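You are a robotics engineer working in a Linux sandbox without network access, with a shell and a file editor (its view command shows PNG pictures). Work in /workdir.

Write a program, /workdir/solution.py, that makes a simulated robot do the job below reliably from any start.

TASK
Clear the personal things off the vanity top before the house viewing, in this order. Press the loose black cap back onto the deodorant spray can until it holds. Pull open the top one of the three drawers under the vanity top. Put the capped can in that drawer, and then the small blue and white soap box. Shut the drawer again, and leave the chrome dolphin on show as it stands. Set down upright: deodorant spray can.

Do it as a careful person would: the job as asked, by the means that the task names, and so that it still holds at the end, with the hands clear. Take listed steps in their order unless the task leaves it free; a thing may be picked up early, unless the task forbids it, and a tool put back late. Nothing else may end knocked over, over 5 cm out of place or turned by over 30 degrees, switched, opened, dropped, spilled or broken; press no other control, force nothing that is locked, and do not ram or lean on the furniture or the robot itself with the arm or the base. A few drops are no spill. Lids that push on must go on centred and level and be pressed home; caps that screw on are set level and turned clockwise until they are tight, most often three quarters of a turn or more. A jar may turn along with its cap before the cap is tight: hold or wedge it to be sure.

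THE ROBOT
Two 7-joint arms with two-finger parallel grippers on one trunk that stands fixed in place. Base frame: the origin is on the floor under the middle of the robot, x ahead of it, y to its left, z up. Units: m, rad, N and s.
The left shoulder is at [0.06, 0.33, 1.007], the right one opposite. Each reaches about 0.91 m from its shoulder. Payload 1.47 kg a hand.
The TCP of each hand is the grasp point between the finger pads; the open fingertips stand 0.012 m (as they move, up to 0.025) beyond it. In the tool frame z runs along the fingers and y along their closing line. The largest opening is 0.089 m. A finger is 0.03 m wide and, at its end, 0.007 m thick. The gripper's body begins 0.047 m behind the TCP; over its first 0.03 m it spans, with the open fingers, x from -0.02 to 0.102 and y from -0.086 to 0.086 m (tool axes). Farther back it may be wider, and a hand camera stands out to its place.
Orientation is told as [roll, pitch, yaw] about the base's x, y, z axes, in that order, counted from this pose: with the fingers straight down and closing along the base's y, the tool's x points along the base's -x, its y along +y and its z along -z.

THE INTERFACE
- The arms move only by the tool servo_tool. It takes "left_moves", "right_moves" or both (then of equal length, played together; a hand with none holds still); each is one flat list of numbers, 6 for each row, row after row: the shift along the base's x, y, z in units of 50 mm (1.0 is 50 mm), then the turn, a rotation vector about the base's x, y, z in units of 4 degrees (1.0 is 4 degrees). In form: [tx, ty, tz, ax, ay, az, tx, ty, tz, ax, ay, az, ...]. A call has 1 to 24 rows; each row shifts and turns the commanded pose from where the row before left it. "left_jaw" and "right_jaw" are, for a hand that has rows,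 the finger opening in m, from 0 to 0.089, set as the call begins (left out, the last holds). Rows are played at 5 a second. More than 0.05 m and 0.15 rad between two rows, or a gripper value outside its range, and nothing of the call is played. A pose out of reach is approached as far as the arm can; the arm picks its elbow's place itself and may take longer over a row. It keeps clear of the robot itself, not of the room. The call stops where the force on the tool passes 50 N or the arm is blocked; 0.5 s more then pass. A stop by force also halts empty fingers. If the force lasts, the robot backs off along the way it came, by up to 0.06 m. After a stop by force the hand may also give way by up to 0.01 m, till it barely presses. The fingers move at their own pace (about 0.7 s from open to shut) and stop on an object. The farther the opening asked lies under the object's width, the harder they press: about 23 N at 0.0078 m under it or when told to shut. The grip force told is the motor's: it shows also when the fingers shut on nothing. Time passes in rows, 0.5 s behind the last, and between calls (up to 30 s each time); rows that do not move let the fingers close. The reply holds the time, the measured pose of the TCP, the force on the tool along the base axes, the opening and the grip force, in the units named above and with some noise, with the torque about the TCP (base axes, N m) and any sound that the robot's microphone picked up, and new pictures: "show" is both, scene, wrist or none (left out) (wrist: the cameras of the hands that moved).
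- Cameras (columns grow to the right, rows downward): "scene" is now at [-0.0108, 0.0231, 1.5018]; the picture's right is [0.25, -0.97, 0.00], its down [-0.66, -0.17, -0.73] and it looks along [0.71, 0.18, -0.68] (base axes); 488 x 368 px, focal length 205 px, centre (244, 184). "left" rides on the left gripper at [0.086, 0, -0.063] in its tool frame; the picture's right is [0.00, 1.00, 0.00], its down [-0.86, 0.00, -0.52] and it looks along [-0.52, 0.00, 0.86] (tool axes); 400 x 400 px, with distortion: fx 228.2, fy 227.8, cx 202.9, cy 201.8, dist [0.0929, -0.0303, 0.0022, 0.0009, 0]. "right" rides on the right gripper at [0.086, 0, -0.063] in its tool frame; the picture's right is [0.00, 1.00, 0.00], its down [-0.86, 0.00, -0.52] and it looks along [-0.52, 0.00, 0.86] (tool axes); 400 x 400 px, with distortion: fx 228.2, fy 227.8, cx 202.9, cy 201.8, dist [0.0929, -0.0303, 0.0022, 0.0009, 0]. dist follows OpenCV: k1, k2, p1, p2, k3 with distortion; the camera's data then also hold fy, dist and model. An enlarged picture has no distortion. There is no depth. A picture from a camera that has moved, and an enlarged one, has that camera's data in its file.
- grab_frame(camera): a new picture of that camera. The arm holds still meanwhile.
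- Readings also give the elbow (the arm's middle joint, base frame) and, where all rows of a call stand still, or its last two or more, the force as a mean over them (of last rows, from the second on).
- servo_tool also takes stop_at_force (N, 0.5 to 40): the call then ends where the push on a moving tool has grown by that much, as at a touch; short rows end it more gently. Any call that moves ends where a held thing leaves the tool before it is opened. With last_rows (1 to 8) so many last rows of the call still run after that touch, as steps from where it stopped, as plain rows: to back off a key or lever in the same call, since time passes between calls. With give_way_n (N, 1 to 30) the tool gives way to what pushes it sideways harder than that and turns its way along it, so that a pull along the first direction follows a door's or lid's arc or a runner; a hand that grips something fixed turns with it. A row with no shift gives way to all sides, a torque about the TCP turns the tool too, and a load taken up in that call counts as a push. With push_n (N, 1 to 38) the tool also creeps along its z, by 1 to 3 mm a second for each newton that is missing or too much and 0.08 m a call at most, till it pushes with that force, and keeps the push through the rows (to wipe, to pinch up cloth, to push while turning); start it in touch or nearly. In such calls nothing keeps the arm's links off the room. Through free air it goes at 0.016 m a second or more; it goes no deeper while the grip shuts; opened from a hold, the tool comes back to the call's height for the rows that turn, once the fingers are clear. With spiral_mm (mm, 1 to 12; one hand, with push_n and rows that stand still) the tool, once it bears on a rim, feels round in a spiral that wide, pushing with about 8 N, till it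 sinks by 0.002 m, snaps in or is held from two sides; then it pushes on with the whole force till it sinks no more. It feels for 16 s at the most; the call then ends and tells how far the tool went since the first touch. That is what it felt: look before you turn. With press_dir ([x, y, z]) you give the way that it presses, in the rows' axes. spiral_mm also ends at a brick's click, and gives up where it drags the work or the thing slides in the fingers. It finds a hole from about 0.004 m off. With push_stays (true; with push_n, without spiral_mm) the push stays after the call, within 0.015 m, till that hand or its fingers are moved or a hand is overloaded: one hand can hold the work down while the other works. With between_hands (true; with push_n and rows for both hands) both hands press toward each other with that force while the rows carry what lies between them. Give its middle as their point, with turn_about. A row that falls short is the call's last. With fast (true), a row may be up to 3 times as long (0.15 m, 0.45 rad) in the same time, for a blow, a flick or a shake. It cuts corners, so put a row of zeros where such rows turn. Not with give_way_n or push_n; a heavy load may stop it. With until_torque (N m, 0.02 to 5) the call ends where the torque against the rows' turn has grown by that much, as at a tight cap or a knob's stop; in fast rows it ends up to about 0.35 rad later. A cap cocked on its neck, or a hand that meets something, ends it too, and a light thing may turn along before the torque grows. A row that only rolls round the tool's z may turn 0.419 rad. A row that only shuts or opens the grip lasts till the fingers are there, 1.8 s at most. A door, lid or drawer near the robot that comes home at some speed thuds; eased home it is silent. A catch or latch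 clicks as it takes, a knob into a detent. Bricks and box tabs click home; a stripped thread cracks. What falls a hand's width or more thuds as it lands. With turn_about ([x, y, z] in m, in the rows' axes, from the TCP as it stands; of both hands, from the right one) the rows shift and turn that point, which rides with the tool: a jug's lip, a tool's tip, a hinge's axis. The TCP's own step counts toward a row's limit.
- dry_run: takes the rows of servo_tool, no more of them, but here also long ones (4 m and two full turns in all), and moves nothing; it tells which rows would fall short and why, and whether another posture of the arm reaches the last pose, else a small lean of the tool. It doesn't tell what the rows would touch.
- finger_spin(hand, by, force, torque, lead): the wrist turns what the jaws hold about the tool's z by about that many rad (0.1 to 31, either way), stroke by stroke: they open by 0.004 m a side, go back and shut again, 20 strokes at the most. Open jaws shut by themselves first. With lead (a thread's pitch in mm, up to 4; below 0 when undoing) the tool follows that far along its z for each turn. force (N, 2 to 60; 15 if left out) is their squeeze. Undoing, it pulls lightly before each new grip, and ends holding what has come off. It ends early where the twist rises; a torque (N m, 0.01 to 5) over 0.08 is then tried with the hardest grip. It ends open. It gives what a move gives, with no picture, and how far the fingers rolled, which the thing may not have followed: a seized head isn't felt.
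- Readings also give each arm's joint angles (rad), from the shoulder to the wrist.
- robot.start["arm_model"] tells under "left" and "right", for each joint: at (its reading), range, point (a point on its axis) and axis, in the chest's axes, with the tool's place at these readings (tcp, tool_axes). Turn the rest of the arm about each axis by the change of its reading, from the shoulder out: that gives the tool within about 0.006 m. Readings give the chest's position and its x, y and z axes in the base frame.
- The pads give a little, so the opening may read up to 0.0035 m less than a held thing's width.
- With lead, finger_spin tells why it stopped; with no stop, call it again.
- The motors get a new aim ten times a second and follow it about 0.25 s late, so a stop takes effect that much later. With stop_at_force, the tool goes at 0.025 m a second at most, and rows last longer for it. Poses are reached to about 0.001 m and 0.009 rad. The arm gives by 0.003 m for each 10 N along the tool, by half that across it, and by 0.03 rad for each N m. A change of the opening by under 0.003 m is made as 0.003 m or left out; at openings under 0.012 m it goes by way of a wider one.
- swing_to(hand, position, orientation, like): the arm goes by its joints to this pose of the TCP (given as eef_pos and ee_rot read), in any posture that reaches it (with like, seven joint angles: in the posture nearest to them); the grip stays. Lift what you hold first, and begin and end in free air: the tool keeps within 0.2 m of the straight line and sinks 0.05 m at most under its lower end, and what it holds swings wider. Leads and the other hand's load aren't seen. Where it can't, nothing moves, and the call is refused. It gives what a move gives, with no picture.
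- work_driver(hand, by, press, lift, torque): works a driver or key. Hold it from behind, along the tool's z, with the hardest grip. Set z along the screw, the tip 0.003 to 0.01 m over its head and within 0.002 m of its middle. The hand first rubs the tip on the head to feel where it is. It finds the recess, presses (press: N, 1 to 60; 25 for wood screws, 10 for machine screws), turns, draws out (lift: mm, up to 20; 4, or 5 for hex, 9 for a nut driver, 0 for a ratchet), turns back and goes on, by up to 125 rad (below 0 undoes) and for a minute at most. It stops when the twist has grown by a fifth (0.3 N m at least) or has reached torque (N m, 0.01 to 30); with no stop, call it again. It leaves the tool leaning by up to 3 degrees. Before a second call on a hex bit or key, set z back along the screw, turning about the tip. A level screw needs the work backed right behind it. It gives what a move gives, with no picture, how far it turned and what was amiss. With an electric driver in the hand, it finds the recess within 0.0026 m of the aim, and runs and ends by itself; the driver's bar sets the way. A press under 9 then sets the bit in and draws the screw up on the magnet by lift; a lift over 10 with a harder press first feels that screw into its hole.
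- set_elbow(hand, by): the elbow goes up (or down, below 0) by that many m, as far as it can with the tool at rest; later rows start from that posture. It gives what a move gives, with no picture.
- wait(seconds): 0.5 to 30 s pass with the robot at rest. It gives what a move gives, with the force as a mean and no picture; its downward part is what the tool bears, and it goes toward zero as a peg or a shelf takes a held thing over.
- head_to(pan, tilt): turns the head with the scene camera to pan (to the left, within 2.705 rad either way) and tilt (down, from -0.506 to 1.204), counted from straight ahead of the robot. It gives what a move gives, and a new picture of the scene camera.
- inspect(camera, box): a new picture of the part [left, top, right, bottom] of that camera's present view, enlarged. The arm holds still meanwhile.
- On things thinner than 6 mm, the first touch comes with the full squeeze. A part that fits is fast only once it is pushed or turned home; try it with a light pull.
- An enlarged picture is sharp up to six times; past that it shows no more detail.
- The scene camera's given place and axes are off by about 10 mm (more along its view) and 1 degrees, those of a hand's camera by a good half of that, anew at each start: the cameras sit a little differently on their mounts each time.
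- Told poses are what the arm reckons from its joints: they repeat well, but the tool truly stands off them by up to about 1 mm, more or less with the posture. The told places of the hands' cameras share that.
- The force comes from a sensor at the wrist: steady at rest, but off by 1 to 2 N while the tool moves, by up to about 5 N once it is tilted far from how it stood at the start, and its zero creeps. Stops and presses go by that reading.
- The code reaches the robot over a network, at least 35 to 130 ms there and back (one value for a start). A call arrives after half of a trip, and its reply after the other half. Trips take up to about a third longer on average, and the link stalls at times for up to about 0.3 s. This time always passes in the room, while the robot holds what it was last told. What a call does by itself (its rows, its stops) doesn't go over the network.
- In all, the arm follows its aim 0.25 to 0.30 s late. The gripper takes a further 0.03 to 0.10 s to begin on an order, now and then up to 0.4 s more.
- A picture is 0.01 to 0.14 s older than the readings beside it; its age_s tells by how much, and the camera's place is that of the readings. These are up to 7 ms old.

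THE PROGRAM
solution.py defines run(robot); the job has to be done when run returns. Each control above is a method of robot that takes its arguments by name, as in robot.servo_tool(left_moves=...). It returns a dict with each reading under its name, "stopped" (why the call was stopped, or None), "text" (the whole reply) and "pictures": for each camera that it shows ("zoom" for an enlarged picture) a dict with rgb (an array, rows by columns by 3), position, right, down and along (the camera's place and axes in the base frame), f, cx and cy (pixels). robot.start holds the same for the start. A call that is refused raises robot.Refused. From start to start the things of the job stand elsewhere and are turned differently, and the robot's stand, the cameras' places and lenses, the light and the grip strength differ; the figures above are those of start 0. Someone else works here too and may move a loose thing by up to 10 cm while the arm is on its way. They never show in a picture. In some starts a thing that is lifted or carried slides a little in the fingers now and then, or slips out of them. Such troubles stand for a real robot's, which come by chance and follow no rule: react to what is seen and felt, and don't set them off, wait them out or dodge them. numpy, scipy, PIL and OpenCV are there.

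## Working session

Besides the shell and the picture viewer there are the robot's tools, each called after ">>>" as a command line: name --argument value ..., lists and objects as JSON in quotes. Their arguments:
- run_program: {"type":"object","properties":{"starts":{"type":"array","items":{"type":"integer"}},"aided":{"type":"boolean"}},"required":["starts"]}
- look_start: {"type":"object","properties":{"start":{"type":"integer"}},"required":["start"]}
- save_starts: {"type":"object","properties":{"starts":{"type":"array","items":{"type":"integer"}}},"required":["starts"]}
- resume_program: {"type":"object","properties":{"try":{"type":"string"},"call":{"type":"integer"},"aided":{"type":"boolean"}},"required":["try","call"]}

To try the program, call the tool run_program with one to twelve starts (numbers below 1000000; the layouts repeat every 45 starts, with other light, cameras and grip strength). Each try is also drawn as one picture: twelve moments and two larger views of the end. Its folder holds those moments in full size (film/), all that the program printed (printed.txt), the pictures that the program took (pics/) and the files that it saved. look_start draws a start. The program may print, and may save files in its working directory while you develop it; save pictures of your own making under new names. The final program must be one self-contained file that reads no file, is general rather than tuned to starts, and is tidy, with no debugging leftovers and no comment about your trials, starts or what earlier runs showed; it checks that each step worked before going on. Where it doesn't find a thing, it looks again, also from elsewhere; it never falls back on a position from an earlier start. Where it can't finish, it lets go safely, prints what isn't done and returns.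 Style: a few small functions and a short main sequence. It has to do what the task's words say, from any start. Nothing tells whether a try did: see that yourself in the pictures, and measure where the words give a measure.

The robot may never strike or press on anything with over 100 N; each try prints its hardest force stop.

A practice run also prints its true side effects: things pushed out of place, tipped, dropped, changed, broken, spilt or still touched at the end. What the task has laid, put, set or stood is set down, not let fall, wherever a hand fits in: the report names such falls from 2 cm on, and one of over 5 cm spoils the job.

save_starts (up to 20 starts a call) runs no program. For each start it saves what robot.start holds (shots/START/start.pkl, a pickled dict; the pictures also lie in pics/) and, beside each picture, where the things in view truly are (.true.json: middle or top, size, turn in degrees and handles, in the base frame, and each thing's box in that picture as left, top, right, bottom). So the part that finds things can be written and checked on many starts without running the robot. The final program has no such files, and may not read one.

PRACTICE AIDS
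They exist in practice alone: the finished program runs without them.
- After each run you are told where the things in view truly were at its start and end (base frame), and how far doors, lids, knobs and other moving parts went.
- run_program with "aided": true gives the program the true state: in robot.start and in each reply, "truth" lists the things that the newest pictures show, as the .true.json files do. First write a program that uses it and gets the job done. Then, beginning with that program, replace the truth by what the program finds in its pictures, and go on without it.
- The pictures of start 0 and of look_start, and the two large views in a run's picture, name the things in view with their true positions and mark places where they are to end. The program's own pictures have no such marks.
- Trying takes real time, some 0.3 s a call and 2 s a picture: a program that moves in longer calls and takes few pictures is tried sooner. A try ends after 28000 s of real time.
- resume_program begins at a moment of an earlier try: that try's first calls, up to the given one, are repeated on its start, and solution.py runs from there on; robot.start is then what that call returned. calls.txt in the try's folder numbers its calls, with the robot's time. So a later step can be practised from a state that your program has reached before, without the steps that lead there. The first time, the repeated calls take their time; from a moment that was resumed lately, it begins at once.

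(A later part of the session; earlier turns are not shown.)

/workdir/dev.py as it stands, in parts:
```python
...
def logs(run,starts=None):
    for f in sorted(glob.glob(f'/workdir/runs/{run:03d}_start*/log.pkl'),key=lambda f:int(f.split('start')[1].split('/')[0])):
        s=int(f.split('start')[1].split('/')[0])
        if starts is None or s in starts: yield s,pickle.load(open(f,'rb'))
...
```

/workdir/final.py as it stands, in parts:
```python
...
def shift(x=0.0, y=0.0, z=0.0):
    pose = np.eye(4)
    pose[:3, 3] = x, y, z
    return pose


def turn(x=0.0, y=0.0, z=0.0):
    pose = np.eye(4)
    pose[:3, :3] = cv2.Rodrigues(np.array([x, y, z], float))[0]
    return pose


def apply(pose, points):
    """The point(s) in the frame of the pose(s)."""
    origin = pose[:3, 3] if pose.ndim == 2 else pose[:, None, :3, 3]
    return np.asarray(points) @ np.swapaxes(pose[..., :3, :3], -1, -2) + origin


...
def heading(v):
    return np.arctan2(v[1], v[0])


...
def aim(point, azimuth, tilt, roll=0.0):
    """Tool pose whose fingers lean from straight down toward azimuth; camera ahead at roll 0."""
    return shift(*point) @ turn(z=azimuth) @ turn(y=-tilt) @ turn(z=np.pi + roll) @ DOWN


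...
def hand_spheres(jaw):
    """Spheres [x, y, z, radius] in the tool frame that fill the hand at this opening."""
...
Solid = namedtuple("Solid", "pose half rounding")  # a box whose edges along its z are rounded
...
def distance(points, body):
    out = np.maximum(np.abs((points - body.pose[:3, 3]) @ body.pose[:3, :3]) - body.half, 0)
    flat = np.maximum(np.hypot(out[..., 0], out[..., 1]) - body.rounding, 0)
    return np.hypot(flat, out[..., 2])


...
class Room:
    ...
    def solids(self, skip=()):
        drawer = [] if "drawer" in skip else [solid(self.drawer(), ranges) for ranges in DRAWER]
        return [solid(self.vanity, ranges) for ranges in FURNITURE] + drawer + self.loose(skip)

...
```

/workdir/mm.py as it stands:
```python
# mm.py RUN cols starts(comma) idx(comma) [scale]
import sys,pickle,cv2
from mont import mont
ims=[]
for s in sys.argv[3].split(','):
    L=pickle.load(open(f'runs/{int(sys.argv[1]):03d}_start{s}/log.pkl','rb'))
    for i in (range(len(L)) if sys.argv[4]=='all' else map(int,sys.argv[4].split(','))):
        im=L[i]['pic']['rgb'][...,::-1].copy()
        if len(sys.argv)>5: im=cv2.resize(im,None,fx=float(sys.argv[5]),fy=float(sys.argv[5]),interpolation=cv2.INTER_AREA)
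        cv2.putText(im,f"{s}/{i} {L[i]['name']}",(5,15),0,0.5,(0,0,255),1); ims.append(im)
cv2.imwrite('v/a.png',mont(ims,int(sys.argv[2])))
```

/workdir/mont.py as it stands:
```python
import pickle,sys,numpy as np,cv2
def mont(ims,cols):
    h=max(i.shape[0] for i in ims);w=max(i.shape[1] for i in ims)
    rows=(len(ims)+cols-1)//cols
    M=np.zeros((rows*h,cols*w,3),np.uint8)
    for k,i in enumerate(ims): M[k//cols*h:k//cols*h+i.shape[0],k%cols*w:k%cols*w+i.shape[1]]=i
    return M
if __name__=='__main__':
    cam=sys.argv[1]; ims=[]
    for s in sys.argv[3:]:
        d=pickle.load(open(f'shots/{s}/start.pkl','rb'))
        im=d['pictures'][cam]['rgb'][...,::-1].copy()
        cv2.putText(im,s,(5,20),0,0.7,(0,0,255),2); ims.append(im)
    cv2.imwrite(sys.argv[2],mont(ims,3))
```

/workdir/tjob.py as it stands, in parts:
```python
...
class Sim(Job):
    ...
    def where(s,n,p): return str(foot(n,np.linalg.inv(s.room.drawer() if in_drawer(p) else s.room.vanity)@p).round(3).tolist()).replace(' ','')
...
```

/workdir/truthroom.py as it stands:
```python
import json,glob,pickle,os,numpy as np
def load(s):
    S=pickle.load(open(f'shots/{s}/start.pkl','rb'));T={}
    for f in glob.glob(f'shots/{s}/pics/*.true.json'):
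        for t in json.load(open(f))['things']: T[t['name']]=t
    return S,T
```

```bash
cd /workdir && cut -c1-150 runs/022_start48/notes.txt; echo ------; cut -c1-150 runs/022_start59/notes.txt
```

```text
33 #6 examine can -> can [ 0.095 -0.104  0.85 ] 1.0 0.74 err [2. 1.] tilt 0
33 #7 examine soap box -> soap box [0.326 0.018 0.85 ] 1.0 0.8 err [1. 0.] tilt 0
33 #8 examine cap -> cap [ 0.149 -0.211  0.85 ] 1.0 0.85 
33 #9 examine dolphin -> dolphin [ 0.243 -0.438  0.85 ] 1.0 0.66 
33 carry cap ('right', 0.7, [0.25, 0.25])
66 #10 track cap -> cap [ 0.148 -0.212  0.85 ] 1.0 0.92 err [ 0. -0.] tilt 0
70 #11 track cap -> cap [ 0.148 -0.212  0.85 ] 1.0 0.9 err [ 1. -0.] tilt 0
73 #12 track cap -> cap [ 0.148 -0.211  0.85 ] 1.0 0.79 err [0. 0.] tilt 0
80 #13 track can -> can [ 0.093 -0.105  0.85 ] 1.0 0.83 err [ 0. -0.] tilt 0
88 lower 0.0 [0.6 0.3 0. ]
90 heard snap
90 push 17 [array([-1.9, -1. , 16.4])]
93 #13 track can -> capped can [ 0.093 -0.105  0.85 ] 1.0 0 err [ 0. -0.] tilt 0
102 #16 examine capped can -> capped can [ 0.095 -0.104  0.85 ] 1.0 0.82 err [0. 1.] tilt 0
102 #17 examine soap box -> soap box [0.325 0.018 0.85 ] 1.0 0.8 err [ 1. -0.] tilt 0
102 #18 examine dolphin -> dolphin [ 0.24  -0.437  0.85 ] 1.0 0.68 
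102 slide 0.275 ('left', 4.8, [-0.6])
156 out 0.2324
163 slide 0.275 ('left', 0.2, [-0.0])
179 out 0.2729
206 #22 examine capped can -> capped can [ 0.095 -0.104  0.85 ] 1.0 0.82 err [1. 1.] tilt 0
206 #23 examine soap box -> soap box [0.325 0.018 0.85 ] 1.0 0.8 err [1. 0.] tilt 0
206 #24 examine dolphin -> dolphin [ 0.239 -0.432  0.85 ] 1.0 0.7 
206 carry capped can ('right', 2.0, [0.5, 0.5])
246 #25 track capped can -> capped can [ 0.094 -0.105  0.85 ] 1.0 0.92 err [-1.  0.] tilt 0
249 #26 track capped can -> capped can [ 0.094 -0.104  0.85 ] 1.0 0.93 err [-0.  1.] tilt 0
252 #27 track capped can -> capped can [ 0.094 -0.104  0.85 ] 1.0 0.58 err [-0.  0.] tilt 0
268 STOP stopped in row 18 (right hand): the held thing left the tool; the commanded pose is now the measured one
268 heard thud
268 FAILED the capped can slipped out of the fingers
271 heard thud
279 #29 examine capped can -> capped can [-0.161  0.006  0.596] 0.0 0.8 err [-2.  8.] tilt 90
279 carry capped can None
279 carry capped can None
279 carry capped can None
279 drag capped can ('right', 14.1, [0.5])
292 #30 track capped can -> capped can [-0.159  0.005  0.596] 0.0 0.81 err [0. 6.] tilt 90
302 lower -0.0023 [ 0.9  0.3 -2.3]
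306 push 7 [array([ 0. , -0.3,  0.3])]
320 #32 examine capped can -> capped can [-0.175  0.006  0.596] 0.0 0.79 err [-2.  9.] tilt 90
320 carry capped can None
320 carry capped can None
320 carry capped can None
320 drag capped can ('right', 13.2, [-0.0])
331 #33 track capped can -> capped can [-0.174  0.004  0.596] 0.0 0.84 err [0. 6.] tilt 90
340 lower -0.0014 [ 0.1 -0.  -1.4]
344 push 7 [array([0.5, 2.4, 7. ])]
357 #35 examine capped can -> capped can [-0.189 -0.025  0.596] 0.0 0.8 err [-2.  9.] tilt 90
357 carry capped can None
357 carry capped can None
357 carry capped can None
357 drag capped can ('right', 10.0, [-0.0])
369 #36 track capped can -> capped can [-0.186 -0.03   0.596] 0.0 0.73 err [0. 5.] tilt 90
378 lower -0.0031 [ 0.7  0.2 -3.1]
383 push 7 [array([-0.9,  0.3,  7.5])]
396 #38 examine capped can -> capped can [-0.162 -0.052  0.596] 0.0 0.77 err [-2.  9.] tilt 90
396 carry capped can None
396 carry capped can None
396 carry capped can None
396 drag capped can ('left', 10.0, [-0.5])
417 #39 track capped can -> capped can [-0.162 -0.054  0.596] 0.0 0.82 err [-1.  7.] tilt 90
427 lower -0.0009 [ 0.3 -0.3 -0.9]
431 push 7 [array([ 0. , -2.5,  6.6])]
450 #41 examine capped can -> capped can [-0.175 -0.015  0.596] 0.0 0.79 err [-2.  9.] tilt 90
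450 carry capped can None
450 carry capped can None
450 carry capped can None
450 drag capped can ('left', 10.7, [0.0])
471 #42 track capped can -> capped can [-0.173 -0.018  0.596] 0.0 0.85 err [-1.  6.] tilt 90
480 lower -0.0027 [ 0.4  0.4 -2.7]
485 push 7 [array([-0.5,  1.1,  6.8])]
507 #44 examine capped can -> capped can [-0.174 -0.055  0.596] 0.0 0.78 err [-2.  8.] tilt 90
507 carry capped can None
507 carry capped can None
507 carry capped can None
507 drag capped can ('left', 9.9, [0.0])
528 #45 track capped can -> capped can [-0.173 -0.058  0.596] 0.0 0.85 err [-1.  5.] tilt 90
537 lower -0.0025 [ 1.3  0.1 -2.5]
542 push 7 [array([-0.7, -2.4,  7.8])]
563 #47 examine capped can -> capped can [-0.163 -0.018  0.596] 0.0 0.77 err [-2.  8.] tilt 90
563 carry capped can None
563 carry capped can None
563 carry capped can None
563 drag capped can ('left', 9.4, [-0.5])
583 #48 track capped can -> capped can [-0.162 -0.019  0.596] 0.0 0.84 err [-1.  6.] tilt 90
592 lower -0.0013 [ 0.1  0.5 -1.3]
596 push 7 [array([0.6, 2.6, 8.2])]
618 #50 examine capped can -> capped can [-0.164 -0.051  0.596] 0.0 0.79 err [-1.  9.] tilt 90
618 carry capped can None
618 carry capped can None
618 carry capped can None
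618 drag capped can ('left', 10.4, [-0.5])
641 #51 track capped can -> capped can [-0.163 -0.053  0.596] 0.0 0.84 err [-1.  7.] tilt 90
651 lower -0.0011 [ 0.2  1.3 -1.1]
655 push 7 [array([-0.1, -2.1,  5.6])]
677 #53 examine capped can -> capped can [-0.165 -0.014  0.596] 0.0 0.78 err [-1.  8.] tilt 90
677 carry capped can None
677 carry capped can None
677 carry capped can None
677 drag capped can ('left', 10.4, [-0.5])
698 #54 track capped can -> capped can [-0.164 -0.015  0.596] 0.0 0.85 err [-1.  7.] tilt 90
707 lower -0.0009 [ 0.   0.1 -0.9]
711 push 7 [array([-0.3,  1.8,  7.8])]
732 #56 examine capped can -> capped can [-0.162 -0.053  0.596] 0.0 0.79 err [-1.  9.] tilt 90
732 carry capped can None
732 carry capped can None
732 carry capped can None
732 drag capped can ('left', 9.8, [-0.5])
755 #57 track capped can -> capped can [-0.161 -0.055  0.596] 0.0 0.85 err [-1.  7.] tilt 90
764 lower -0.0011 [ 0.4  0.1 -1.1]
769 push 7 [array([ 0.2, -2.1,  5.6])]
790 #59 examine capped can -> capped can [-0.176 -0.022  0.596] 0.0 0.8 err [-2.  8.] tilt 90
790 carry capped can None
790 carry capped can None
790 carry capped can None
790 drag capped can ('left', 9.8, [0.0])
811 #60 track capped can -> capped can [-0.175 -0.025  0.596] 0.0 0.82 err [-2.  5.] tilt 90
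820 lower -0.0024 [ 0.3  0.5 -2.4]
824 push 7 [array([-0.1,  2.6,  6.5])]
846 #62 examine capped can -> capped can [-0.173 -0.061  0.596] 0.0 0.78 err [-1.  8.] tilt 90
846 carry capped can None
846 carry capped can None
846 carry capped can None
846 drag capped can ('left', 10.7, [0.0])
866 #63 track capped can -> capped can [-0.173 -0.064  0.596] 0.0 0.85 err [-1.  5.] tilt 90
876 lower -0.0023 [ 0.4 -0.2 -2.3]
880 push 7 [array([-0.1, -2.6,  7.1])]
902 #65 examine capped can -> capped can [-0.171 -0.024  0.596] 0.0 0.8 err [-2.  8.] tilt 90
902 carry capped can None
902 carry capped can None
902 carry capped can None
902 drag capped can ('left', 10.1, [0.0])
924 #66 track capped can -> capped can [-0.171 -0.027  0.596] 0.0 0.86 err [-1.  5.] tilt 90
933 lower -0.0023 [-0.2  0.5 -2.3]
937 push 7 [array([0.1, 1.9, 7.7])]
959 #68 examine capped can -> capped can [-0.178 -0.062  0.596] 0.0 0.79 err [-1.  9.] tilt 90
959 carry capped can None
959 carry capped can None
959 carry capped can None
959 drag capped can ('right', 9.8, [-0.0])
969 #69 track capped can -> capped can [-0.176 -0.065  0.596] 0.0 0.88 err [0. 6.] tilt 90
978 lower -0.0017 [ 1.   0.9 -1.7]
982 push 7 [array([-0.8, -2.3,  5.6])]
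995 #71 examine capped can -> capped can [-0.167 -0.024  0.596] 0.0 0.79 err [-2.  9.] tilt 90
995 carry capped can None
995 carry capped can None
995 carry capped can None
995 drag capped can ('left', 9.5, [0.0])
1017 #72 track capped can -> capped can [-0.166 -0.027  0.596] 0.0 0.85 err [-2.  6.] tilt 90
1026 lower -0.0025 [ 0.7  0.6 -2.5]
1030 push 7 [array([0.4, 2.7, 7. ])]
1037 FAILED the capped can slipped out of the fingers
------
32 #6 examine can -> can [0.204 0.084 0.85 ] 1.0 0.69 err [ 1. -2.] tilt 0
32 #7 examine soap box -> soap box [0.283 0.053 0.85 ] 1.0 0.68 err [-2.  0.] tilt 0
32 #8 examine cap -> cap [ 0.15  -0.209  0.85 ] 1.0 0.85 
32 #9 examine dolphin -> dolphin [ 0.195 -0.379  0.85 ] 1.0 0.76 
32 carry cap ('right', 0.9, [0.25, 0.25])
75 #10 track cap -> cap [ 0.151 -0.209  0.85 ] 1.0 0.94 err [ 1. -1.] tilt 0
79 #11 track cap -> cap [ 0.152 -0.208  0.85 ] 1.0 0.91 err [ 3. -1.] tilt 0
82 #12 track cap -> cap [ 0.152 -0.208  0.85 ] 1.0 0.81 err [ 2. -1.] tilt 0
90 STOP stopped in row 8 (right hand): the held thing left the tool; the commanded pose is now the measured one
90 heard thud
90 FAILED the cap slipped out of the fingers
104 #15 examine can -> can [0.204 0.085 0.85 ] 1.0 0.66 err [ 2. -2.] tilt 0
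104 #16 examine soap box -> soap box [0.283 0.053 0.85 ] 1.0 0.67 err [-1.  0.] tilt 0
104 #17 examine cap -> cap [0.184 0.028 0.85 ] 0.0 0.84 
104 #18 examine dolphin -> dolphin [ 0.194 -0.379  0.85 ] 1.0 0.75 
133 #19 examine cap -> cap [0.181 0.03  0.85 ] -0.0 0.93 err [-1.  4.] tilt 90
133 carry cap None
133 carry cap None
133 drag cap ('right', 4.2, [-0.0])
151 #20 track cap -> cap [0.185 0.029 0.85 ] -0.0 0.67 err [ 1. -0.] tilt 90
160 lower 0.0007 [0.4 0.  0.7]
164 push 7 [array([-0.1, -0.7,  3.2])]
183 #23 examine can -> can [0.204 0.085 0.85 ] 1.0 0.7 err [ 1. -2.] tilt 0
183 #24 examine soap box -> soap box [0.284 0.053 0.85 ] 1.0 0.68 err [-2. -0.] tilt 0
183 #25 examine cap -> cap [0.174 0.023 0.85 ] 0.0 0.88 
183 #26 examine dolphin -> dolphin [ 0.195 -0.38   0.85 ] 1.0 0.77 
212 #27 examine cap -> cap [0.172 0.026 0.85 ] -0.0 0.94 err [-1.  4.] tilt 90
212 carry cap None
212 carry cap None
212 drag cap ('right', 1.6, [-0.0])
229 #28 track cap -> cap [0.175 0.024 0.85 ] -0.0 0.8 err [1. 1.] tilt 90
238 lower -0.0007 [-0.3 -0.4 -0.7]
242 push 7 [array([ 0.1, -0.3,  2.7])]
263 #31 examine can -> can [0.204 0.085 0.85 ] 1.0 0.69 err [ 2. -2.] tilt 0
263 #32 examine soap box -> soap box [0.284 0.053 0.85 ] 1.0 0.68 err [-2. -0.] tilt 0
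263 #33 examine cap -> cap [0.163 0.02  0.85 ] 0.0 0.88 
263 #34 examine dolphin -> dolphin [ 0.195 -0.38   0.85 ] 1.0 0.76 
296 #35 examine cap -> cap [0.164 0.02  0.85 ] 0.0 0.93 err [0. 1.] tilt 90
296 carry cap ('right', 3.2, [0.67, -0.9])
316 #36 track cap -> cap [0.166 0.018 0.85 ] 0.0 0.71 err [ 1. -2.] tilt 90
319 #37 track cap -> cap [0.166 0.02  0.85 ] 0.0 0.86 err [ 2. -1.] tilt 90
323 #38 track cap -> cap [0.164 0.02  0.85 ] 0.0 0.92 err [1. 0.] tilt 90
329 STOP stopped in row 14 (right hand): the held thing left the tool; the commanded pose is now the measured one
329 FAILED the cap slipped out of the fingers
348 #41 examine can -> can [0.204 0.084 0.85 ] 1.0 0.68 err [ 1. -2.] tilt 0
348 #42 examine soap box -> soap box [0.284 0.053 0.85 ] 1.0 0.69 err [-2. -0.] tilt 0
348 #43 examine cap -> cap [0.086 0.008 0.85 ] 0.0 0.86 err [ 0. -1.] tilt 90
348 #44 examine dolphin -> dolphin [ 0.195 -0.38   0.85 ] 1.0 0.76 
379 #45 examine cap -> cap [0.084 0.009 0.85 ] 0.0 0.94 err [-0.  1.] tilt 90
379 carry cap ('right', 2.3, [0.37, -1.2])
402 #46 track cap -> cap [0.087 0.008 0.85 ] 0.0 0.9 err [ 0. -1.] tilt 90
405 #47 track cap -> cap [0.085 0.009 0.85 ] 0.0 0.91 err [1. 1.] tilt 90
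409 #48 track cap -> cap [0.085 0.009 0.85 ] 0.0 0.9 err [0. 1.] tilt 90
423 lower -0.0001 [ 0.9  0.1 -0.1]
424 #48 track cap -> cap [ 0.06 -0.    0.85] 1.0 0.9 err [-24.  12.] tilt 90
446 #51 examine can -> can [0.204 0.085 0.85 ] 1.0 0.68 err [ 1. -2.] tilt 0
446 #52 examine soap box -> soap box [0.284 0.053 0.85 ] 1.0 0.68 err [-2.  0.] tilt 0
446 #53 examine cap -> cap [ 0.062 -0.     0.85 ] 1.0 0.88 err [ 0. -1.] tilt 0
446 #54 examine dolphin -> dolphin [ 0.195 -0.38   0.85 ] 1.0 0.75 
446 carry cap ('right', 0.9, [0.25, 0.25])
485 #55 track cap -> cap [0.061 0.001 0.85 ] 1.0 0.95 err [ 1. -0.] tilt 0
489 #56 track cap -> cap [0.061 0.001 0.85 ] 1.0 0.93 err [1. 0.] tilt 0
492 #57 track cap -> cap [0.062 0.002 0.85 ] 1.0 0.83 err [2. 0.] tilt 0
499 STOP stopped in row 5 (right hand): the held thing left the tool; the commanded pose is now the measured one
499 heard thud
499 FAILED the cap slipped out of the fingers
518 #60 examine can -> can [0.204 0.085 0.85 ] 1.0 0.69 err [ 2. -2.] tilt 0
518 #61 examine soap box -> soap box [0.283 0.053 0.85 ] 1.0 0.68 err [-2.  0.] tilt 0
518 #62 examine cap -> cap [0.109 0.09  0.85 ] -1.0 0.93 
518 #63 examine dolphin -> dolphin [ 0.195 -0.38   0.85 ] 1.0 0.76 
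518 carry cap ('right', 2.7, [0.9, -0.67])
562 #64 track cap -> cap [0.107 0.092 0.85 ] -1.0 0.9 err [ 0. -0.] tilt 180
566 #65 track cap -> cap [0.107 0.092 0.85 ] -1.0 0.92 err [ 1. -0.] tilt 180
570 #66 track cap -> cap [0.108 0.092 0.85 ] -1.0 0.83 err [ 1. -1.] tilt 180
589 lower -0.0061 [ 0.4 -0.3 -6.1]
590 #66 track cap -> cap [ 0.11 -0.    0.85] 0.0 0.83 err [-63. -67.] tilt 180
614 #69 examine can -> can [0.204 0.085 0.85 ] 1.0 0.68 err [ 2. -2.] tilt 0
614 #70 examine soap box -> soap box [0.284 0.053 0.85 ] 1.0 0.68 err [-1.  0.] tilt 0
614 #71 examine cap -> cap [ 0.11  -0.011  0.85 ] 0.0 0.91 err [ 1. -1.] tilt 90
614 #72 examine dolphin -> dolphin [ 0.195 -0.38   0.85 ] 1.0 0.76 
642 #73 examine cap -> cap [ 0.104 -0.01   0.85 ] -0.0 0.95 err [-3.  3.] tilt 90
642 carry cap ('right', 2.4, [0.22, -1.35])
663 #74 track cap -> cap [ 0.109 -0.009  0.85 ] -0.0 0.86 err [1. 1.] tilt 90
668 #75 track cap -> cap [ 0.109 -0.009  0.85 ] -0.0 0.88 err [1. 0.] tilt 90
672 #76 track cap -> cap [ 0.108 -0.01   0.85 ] -0.0 0.9 err [0. 1.] tilt 90
686 lower -0.0007 [-0.2 -0.  -0.7]
688 #76 track cap -> cap [0.06 0.06 0.85] 1.0 0.9 err [16. 84.] tilt 90
714 #79 examine can -> can [0.204 0.085 0.85 ] 1.0 0.68 err [ 1. -2.] tilt 0
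714 #80 examine soap box -> soap box [0.283 0.053 0.85 ] 1.0 0.68 err [-2.  0.] tilt 0
714 #81 examine cap -> cap [0.06 0.06 0.85] 1.0 0.86 err [ 0. -2.] tilt 0
714 #82 examine dolphin -> dolphin [ 0.194 -0.38   0.85 ] 1.0 0.77 
714 carry cap ('right', 0.8, [0.25, 0.25])
751 #83 track cap -> cap [0.059 0.061 0.85 ] 1.0 0.94 err [1. 0.] tilt 0
754 #84 track cap -> cap [0.06  0.062 0.85 ] 1.0 0.91 err [ 2. -1.] tilt 0
758 #85 track cap -> cap [0.06  0.061 0.85 ] 1.0 0.74 err [ 1. -0.] tilt 0
765 #86 track can -> can [0.201 0.085 0.85 ] 1.0 0.81 err [-0.  0.] tilt 0
772 lower 0.0009 [-0.3 -0.3  0.9]
775 heard snap
775 push 17 [array([-2.4,  0.1, 16.2])]
778 #86 track can -> capped can [0.201 0.085 0.85 ] 1.0 0 err [-0.  0.] tilt 0
799 #89 examine capped can -> capped can [0.2   0.083 0.85 ] 1.0 0.78 err [-1. -0.] tilt 0
799 #90 examine soap box -> soap box [0.283 0.053 0.85 ] 1.0 0.7 err [-2.  0.] tilt 0
799 #91 examine dolphin -> dolphin [ 0.195 -0.381  0.85 ] 1.0 0.75 
799 slide 0.20499999999999996 ('right', 0.6, [-0.75])
847 out 0.2034
876 #95 examine capped can -> capped can [0.2   0.083 0.85 ] 1.0 0.79 err [-1. -0.] tilt 0
876 #96 examine soap box -> soap box [0.283 0.053 0.85 ] 1.0 0.7 err [-2.  0.] tilt 0
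876 #97 examine dolphin -> dolphin [ 0.194 -0.38   0.85 ] 1.0 0.76 
876 carry capped can ('right', 3.8, [1.1, 1.1])
919 #98 track capped can -> capped can [0.2   0.085 0.85 ] 1.0 0.73 err [-0.  1.] tilt 0
923 #99 track capped can -> capped can [0.2   0.085 0.85 ] 1.0 0.78 err [0. 1.] tilt 0
927 #100 track capped can -> capped can [0.2   0.085 0.85 ] 1.0 0.85 err [0. 1.] tilt 0
950 lower 0.0006 [0.3 0.2 0.6]
952 #100 track capped can -> capped can [-0.063 -0.135  0.596] 1.0 0.85 err [-342.   32.] tilt 0
974 #102 examine capped can -> capped can [-0.064 -0.135  0.596] 1.0 0.86 err [-0.  1.] tilt 0
980 #104 examine capped can -> capped can [-0.064 -0.136  0.596] 1.0 0.85 err [-1.  0.] tilt 0
986 #107 examine soap box -> soap box [0.284 0.053 0.85 ] 1.0 0.85 err [-1. -0.] tilt 0
986 #108 examine dolphin -> dolphin [ 0.194 -0.38   0.85 ] 1.0 0.76 
986 carry soap box ('right', 9.5, [0.5, 0.5])
986 carry soap box ('right', 1.6, [0.25, 0.25])
1024 #109 track soap box -> soap box [0.285 0.054 0.85 ] 1.0 0.86 err [ 0. -0.] tilt 0
1028 #110 track soap box -> soap box [0.285 0.054 0.85 ] 1.0 0.84 err [ 0. -0.] tilt 0
1032 #111 track soap box -> soap box [0.284 0.054 0.85 ] 1.0 0.74 err [-0.  0.] tilt 0
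1037 STOP stopped in row 5 (right hand): the held thing left the tool; the commanded pose is now the measured one
1037 FAILED the soap box slipped out of the fingers
1058 #113 examine capped can -> capped can [-0.064 -0.135  0.596] 1.0 0.85 err [-1.  1.] tilt 0
1079 #119 examine soap box -> soap box [0.259 0.055 0.85 ] 1.0 0.85 err [-0. -0.] tilt 0
1079 #120 examine dolphin -> dolphin [ 0.195 -0.379  0.85 ] 1.0 0.78 
1079 carry soap box ('right', 9.6, [0.5, 0.5])
1079 carry soap box ('right', 1.5, [0.25, 0.25])
1116 #121 track soap box -> soap box [0.26  0.056 0.85 ] 1.0 0.86 err [ 1. -0.] tilt 0
1119 #122 track soap box -> soap box [0.26  0.056 0.85 ] 1.0 0.84 err [ 1. -0.] tilt 0
1123 #123 track soap box -> soap box [0.26 0.06 0.85] 1.0 0.74 err [4. 3.] tilt 0
1134 lower 0.0001 [-0.5  0.4  0.1]
1136 #123 track soap box -> soap box [0.06 0.06 0.85] 1.0 0.74 err [-137.  144.] tilt 0
1155 #125 examine capped can -> capped can [-0.064 -0.135  0.596] 1.0 0.86 err [-0.  1.] tilt 0
1161 #128 examine soap box -> soap box [0.06  0.059 0.85 ] 1.0 0.83 err [ 0. -1.] tilt 0
1161 #129 examine dolphin -> dolphin [ 0.195 -0.38   0.85 ] 1.0 0.76 
1161 carry soap box ('right', 8.8, [0.5, 0.5])
1161 carry soap box ('right', 1.4, [0.25, 0.25])
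1202 #130 track soap box -> soap box [0.06  0.062 0.85 ] 1.0 0.86 err [2. 1.] tilt 0
1206 #131 track soap box -> soap box [0.06  0.061 0.85 ] 1.0 0.87 err [1. 0.] tilt 0
1210 #132 track soap box -> soap box [0.059 0.061 0.85 ] 1.0 0.81 err [1. 1.] tilt 0
1234 lower 0.0034 [0.9 0.8 3.4]
1235 #132 track soap box -> soap box [-0.063  0.045  0.626] 1.0 0.81 err [-97.  76.] tilt 0
1259 #134 examine capped can -> capped can [-0.064 -0.135  0.596] 1.0 0.85 err [-0.  1.] tilt 0
1259 #135 examine soap box -> soap box [-0.064  0.046  0.596] 1.0 0.88 err [-0.  0.] tilt 0
1259 slide 0.0 ('left', 0.6, [-0.75])
1292 heard thud
1292 out -0.0
1306 out -0.002
```

View /workdir/runs/022_start59/film.png

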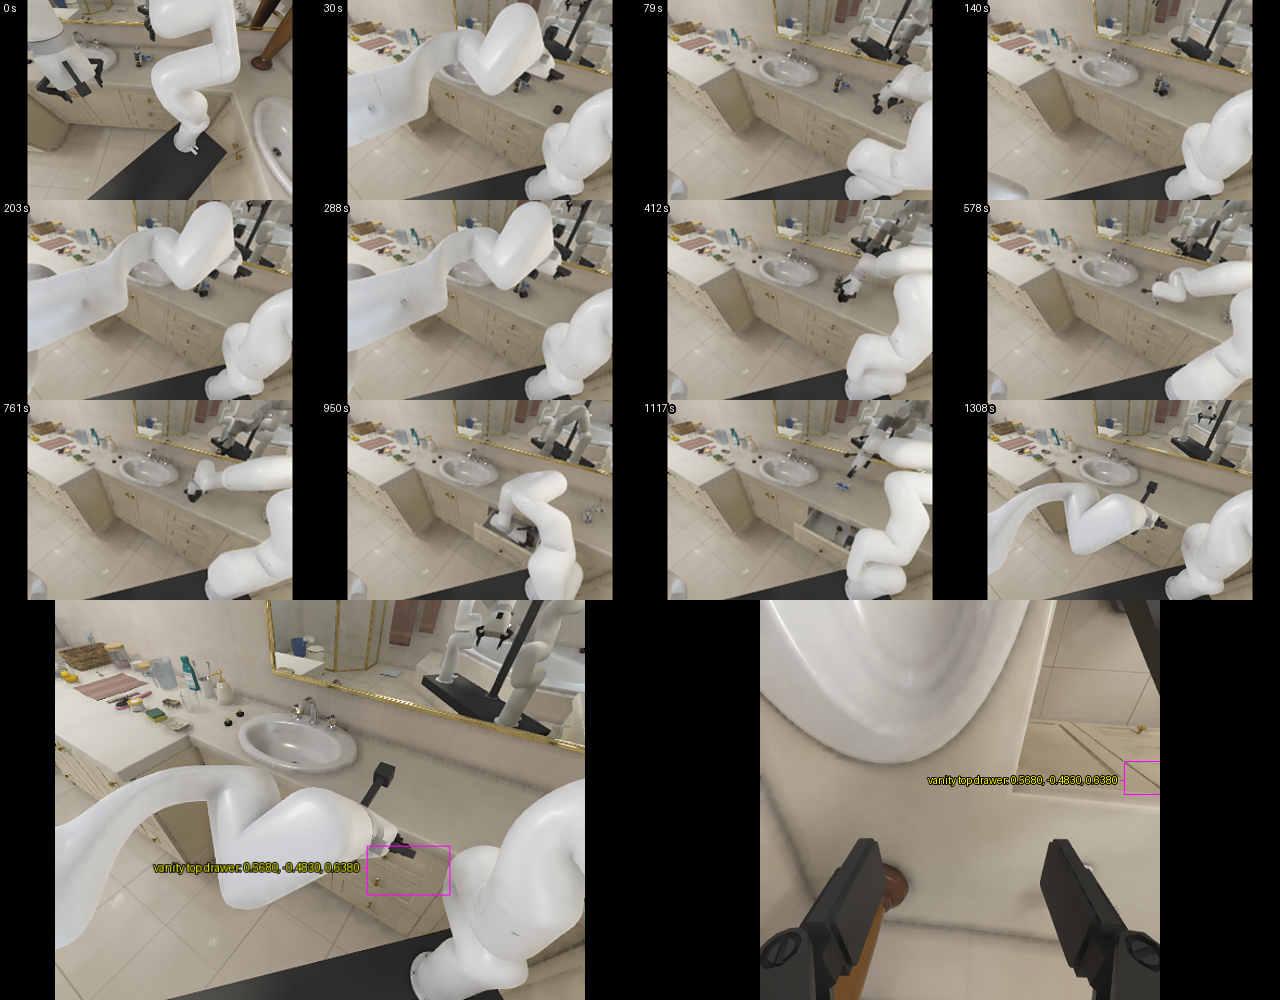

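```bash
cd /workdir && python mm.py 22 4 48 28,31,34,37,40,43,46,49,30,33,36,39 0.9; python - <<'E'
from dev import *
for s,L in logs(22,[48]):
    for i in (29,32,38,47):
        l=L[i];I=np.linalg.inv(l['vanity']@shift(-l['out']))
        print(i,[( (b[0][:3,3]).round(3).tolist(),(b[1]).round(3).tolist(),round(heading(b[0][:3,0]),2)) for b in L[i+1]['brushes']])
        print([(t['name'],apply(I,t['centre']).round(3).tolist()) for t in l['truth']])
E
```

```text
29 [([0.304, -0.048, 0.608], [0.015, 0.031, 0.013], np.float64(3.07)), ([0.279, -0.047, 0.608], [0.017, 0.027, 0.013], np.float64(3.07)), ([0.243, -0.043, 0.608], [0.025, 0.019, 0.012], np.float64(3.07)), ([0.194, -0.039, 0.605], [0.029, 0.015, 0.009], np.float64(3.07)), ([0.142, -0.036, 0.608], [0.029, 0.019, 0.012], np.float64(3.07)), ([0.353, -0.132, 0.608], [0.013, 0.028, 0.013], np.float64(3.02)), ([0.325, -0.13, 0.607], [0.02, 0.019, 0.011], np.float64(3.02)), ([0.284, -0.125, 0.604], [0.027, 0.014, 0.008], np.float64(3.02)), ([0.234, -0.119, 0.604], [0.029, 0.013, 0.008], np.float64(3.02))]Traceback (most recent call last):
  File "<stdin>", line 6, in <module>
KeyError: 'centre'
```

View /workdir/v/a.png

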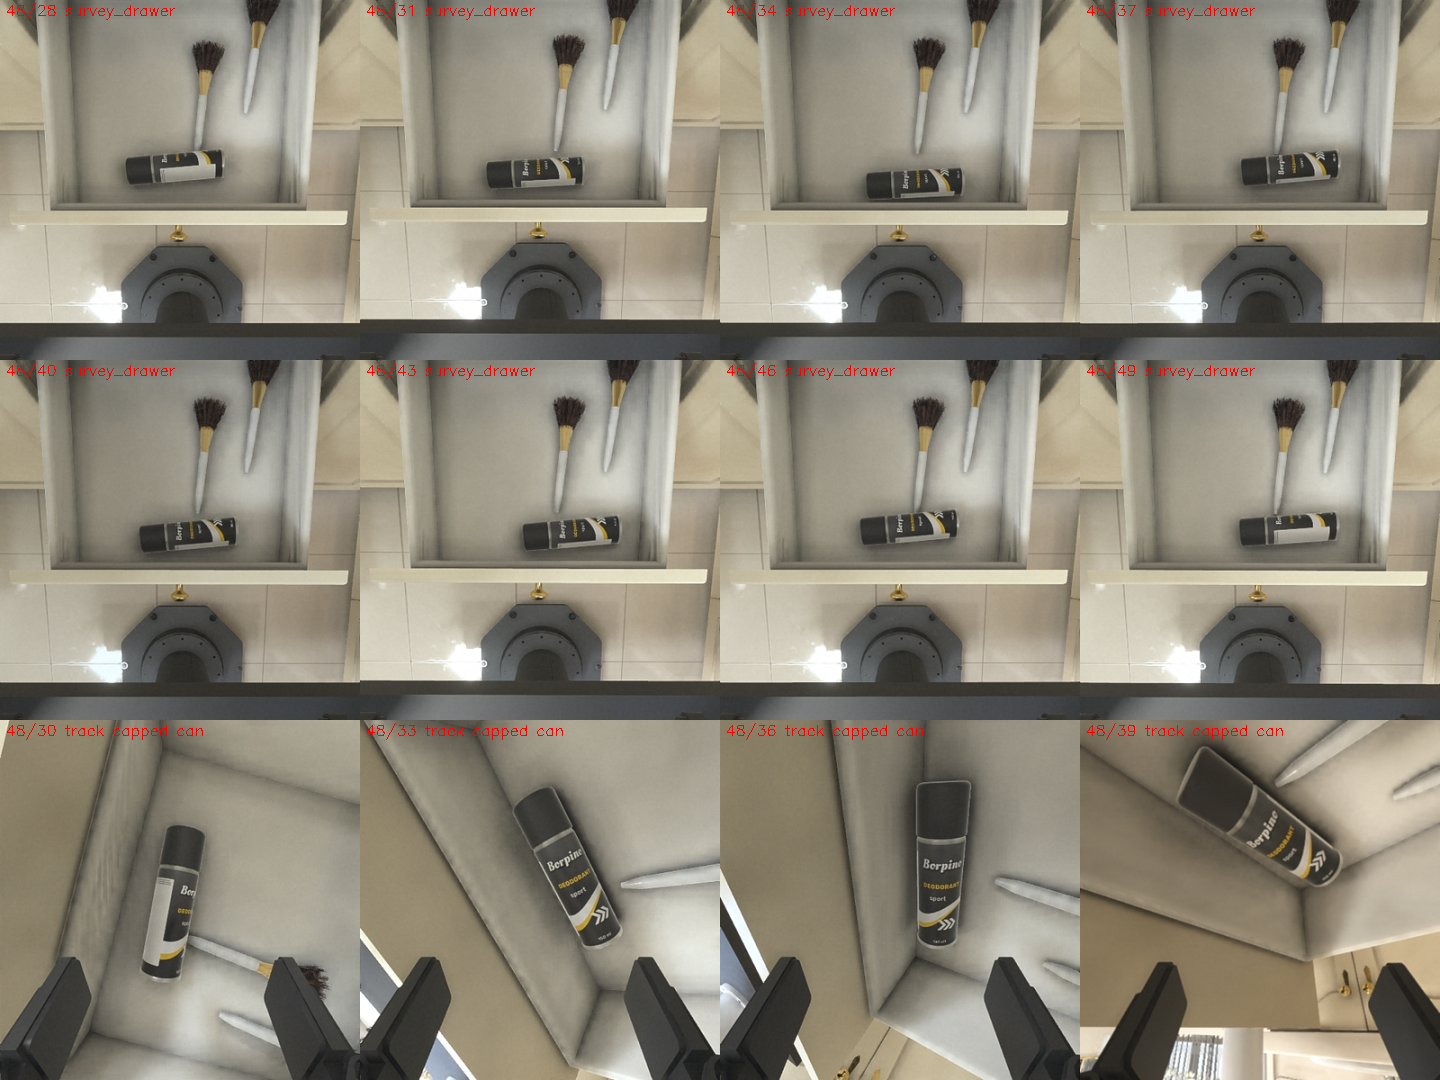

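```bash
cd /workdir && export OMP_NUM_THREADS=1 OPENBLAS_NUM_THREADS=1 && cat > t9.py <<'E'
from tjob import *
s=Sim(3);room=s.room;n='capped can'
L=dict(logs(22,[48]))[48];l=L[30]
room.vanity=l['vanity'];room.out=l['out'];room.things=dict(l['things']);room.brushes=[Solid(*b) for b in l['brushes']]
pose=room.things[n];print(s.where(n,pose))
for dx in(0,-.01,-.02):
 P=shift(dx)@pose
 for jaw in(.062,.056):
  for depth in(-.012,-.016,-.008):
   o=''
   for roll in np.radians([0,5,10,15,20,25,30]):
    holds=np.array([aim((0,0,z),0,t,r)@shift(z=depth) for z in .083+np.array([-.05,0,.03,.055]) for t in np.arange(.6,2.5,.15) for r in(0,np.pi)])
    picks=np.concatenate([P@turn(z=np.pi*k+sg*roll)@holds for k in(0,1) for sg in(1,-1)])
    sp=hand_spheres(jaw);c=apply(picks,sp[:,:3])
    sd=np.min([(distance(c,b)-sp[:,3]).min(1) for b in room.solids((n,))],0)
    o+=f' {sd.max()*1e3:5.1f}'
   print(dx,jaw,depth,o)
E
python t9.py
```

```text
[0.112,0.006,0.596]
0 0.062 -0.012  -11.1  -7.7  -7.0  -2.0   3.9   4.1  -0.9
0 0.062 -0.016  -11.4  -7.2  -6.2  -0.9   5.3   6.5   1.8
0 0.062 -0.008  -11.3  -8.1  -7.0  -3.1   2.3   0.5  -3.1
0 0.056 -0.012   -8.6  -7.0  -4.6   0.7   6.2   4.7   0.0
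0 0.056 -0.016   -8.4  -5.3  -3.8   1.8   7.9   8.0   2.0
0 0.056 -0.008   -8.5  -7.0  -5.4  -0.4   3.6   1.1  -2.5
-0.01 0.062 -0.012  -14.0 -14.0 -13.1  -7.7  -6.1   0.2   0.2
-0.01 0.062 -0.016  -12.0 -14.0 -12.3  -7.0  -4.7   1.9   2.4
-0.01 0.062 -0.008  -14.0 -14.0 -13.9  -8.8  -7.0  -1.6  -2.1
-0.01 0.056 -0.012  -14.0 -14.0 -10.3  -7.0  -3.5   2.5   1.1
-0.01 0.056 -0.016  -12.0 -14.0  -9.5  -7.0  -2.1   4.3   3.7
-0.01 0.056 -0.008  -14.0 -14.0 -11.1  -7.0  -4.9   0.7  -1.3
-0.02 0.062 -0.012  -14.0 -12.0 -12.0 -12.0 -11.8  -7.0  -3.4
-0.02 0.062 -0.016  -12.0 -12.0 -12.0 -12.0 -10.4  -7.0  -1.3
-0.02 0.062 -0.008  -14.0 -13.5 -12.0 -12.0 -13.2  -8.6  -5.4
-0.02 0.056 -0.012  -14.0 -12.1 -12.0 -12.0  -9.2  -7.0  -1.2
-0.02 0.056 -0.016  -12.0 -12.0 -12.0 -12.0  -7.8  -5.7   0.3
-0.02 0.056 -0.008  -14.0 -14.0 -12.0 -12.0 -10.6  -8.0  -3.2
```

```bash
cd /workdir && export OMP_NUM_THREADS=1 OPENBLAS_NUM_THREADS=1 && grep -n "def awkwardness" -A45 src/d_plan.py | head -70; tail -20 src/d_plan.py
```

```text
178:    def awkwardness(self, name, poses):
179-        """Roughly what it costs to take a box from above at each of the poses; a round thing is alike from all sides."""
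180-        if name in ROUND:
181-            return 0.0
182-        holds, _, picks = grips(name, self.room.things[name])
183-        picks = (poses[None] @ holds[np.abs(lean(picks) - 0.3) < 0.45, None]).reshape(-1, 4, 4)
184-        costs = [self.stand(hand, picks, JAW[name], skip=(name,))[1].reshape(-1, len(poses)) for hand in HANDS]
185-        return np.minimum(np.min(costs, (0, 1)), 4)
186-
187-    def set_aside(self, name, stance):
188-        """The cheapest way to carry a thing to a place on the top from which it is easily taken again."""
189-        goals, costs = handy_spots(self.room, name, stance, self.arms)
190-        return self.carry(name, goals, costs + self.awkwardness(name, goals))
191-
192-    def drag(self, name, offsets, offset_costs):
193-        """The cheapest way to lay a fingertip on top of a thing and draw it along by one of the offsets."""
194-        pose = self.room.things[name]
195-        rolls = name in ROUND and lying(pose)
196-        offset_costs = offset_costs + self.awkwardness(name, spread_over(offsets, pose[None]))
197-        tips = [FINGERTIP] + rolls * [FINGERTIP @ turn(z=np.pi)] + rolls * [
198-            shift(0.007, 0, -0.025) @ turn(z=way * np.pi / 2) for way in (1, -1)]
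199-        point = summit(name, pose) - rolls * rolled(pose, offsets[np.argmin(offset_costs)]) / 4
200-        touches = np.array([aim(point, heading(way), tilt) @ tip
201-                            for way in TURNS[:, :3, 0] for tilt in (0.5, 0.8, 1.0, 1.15, 1.3) for tip in tips])
202-        backs = shift(z=0.03) @ touches @ shift(z=-0.08)
203-        plans = []
204-        for hand in HANDS:
205-            q, high, costs = self.approach(hand, touches, backs, 0.0, (name,))
206-            for k in np.argsort(costs)[:4]:
207-                ends = spread_over(offsets, touches[k, None])
208-                load = None if rolls else np.array([load_spheres(name, np.linalg.inv(pose) @ touches[k])] * len(ends))
209-                leaves = shift(z=0.03) @ ends @ shift(z=-0.08 * in_drawer(pose))
210-                stroke = self.trace(hand, q[[k] * len(ends)], costs[[k] * len(ends)], [ends], 0.0, load, (name,))
211-                _, cost = self.trace(hand, *stroke, [leaves, at_height(leaves, FREE_Z)], 0.0, skip=(name,))
212-                m = np.argmin(cost + offset_costs)
213-                plans.append(Plan(cost[m] + offset_costs[m], hand, high[k],
214-                                  dict(back=backs[k], touch=touches[k], end=ends[m], leave=leaves[m])))
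215-        return cheapest(plans)
216-
217-    def slide(self, target):
218-        """The grip, on the knob or on the rim of its front, that takes the drawer nearest to the target."""
219-        knob = [turn(x=roll) @ aim((-0.004, 0, 0), np.pi, tilt)
220-                for roll in np.arange(-1.2, 1.3, 0.2) for tilt in (-0.6, -0.75, -0.95)]
221-        rim = [aim((0.031, y, 0.088), azimuth, tilt) for y in (-0.1, -0.05, 0, 0.05, 0.1)
222-               for azimuth in (np.pi / 2, -np.pi / 2) for tilt in (-0.4, 0, 0.4)]
223-        return cheapest(self.slide_with(hand, np.array(holds), aside, target)
    costs = 3 * np.maximum(1 - spare / 0.08, 0) ** 2 + 20 * np.maximum(reach - 0.55, 0) + 2 * far + 3 * rolls_off
    return goals, costs - costs.min()


def rolled(pose, offsets):
    """The part of the offset(s) that runs across a lying round thing."""
    return offsets - np.multiply.outer(offsets @ pose[:3, 2], pose[:3, 2])


def strokes(room, name, arms):
    """Offsets by which to draw a thing to a handier place, and their costs; short ones for what rolls."""
    pose = room.things[name]
    if name == "soap box" or not lying(pose):
        goals, costs = handy_spots(room, name, resting(name, pose), arms)
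        return middle(name, goals[::6]) - middle(name, pose), costs[::6]
    offsets = 0.04 * TURNS[:, :3, 0]
    ends = spread_over(offsets - rolled(pose, offsets) / 2, pose[None])
    spare = clearance(name, ends, room.walls() * in_drawer(pose) + room.loose((name,)))
    depth = middle(name, np.linalg.inv(room.vanity) @ ends)[:, 0] - (-0.1 if in_drawer(pose) else 0.12)
    return offsets, 200 * np.maximum(0.03 - spare, 0) + 80 * np.abs(depth)
```

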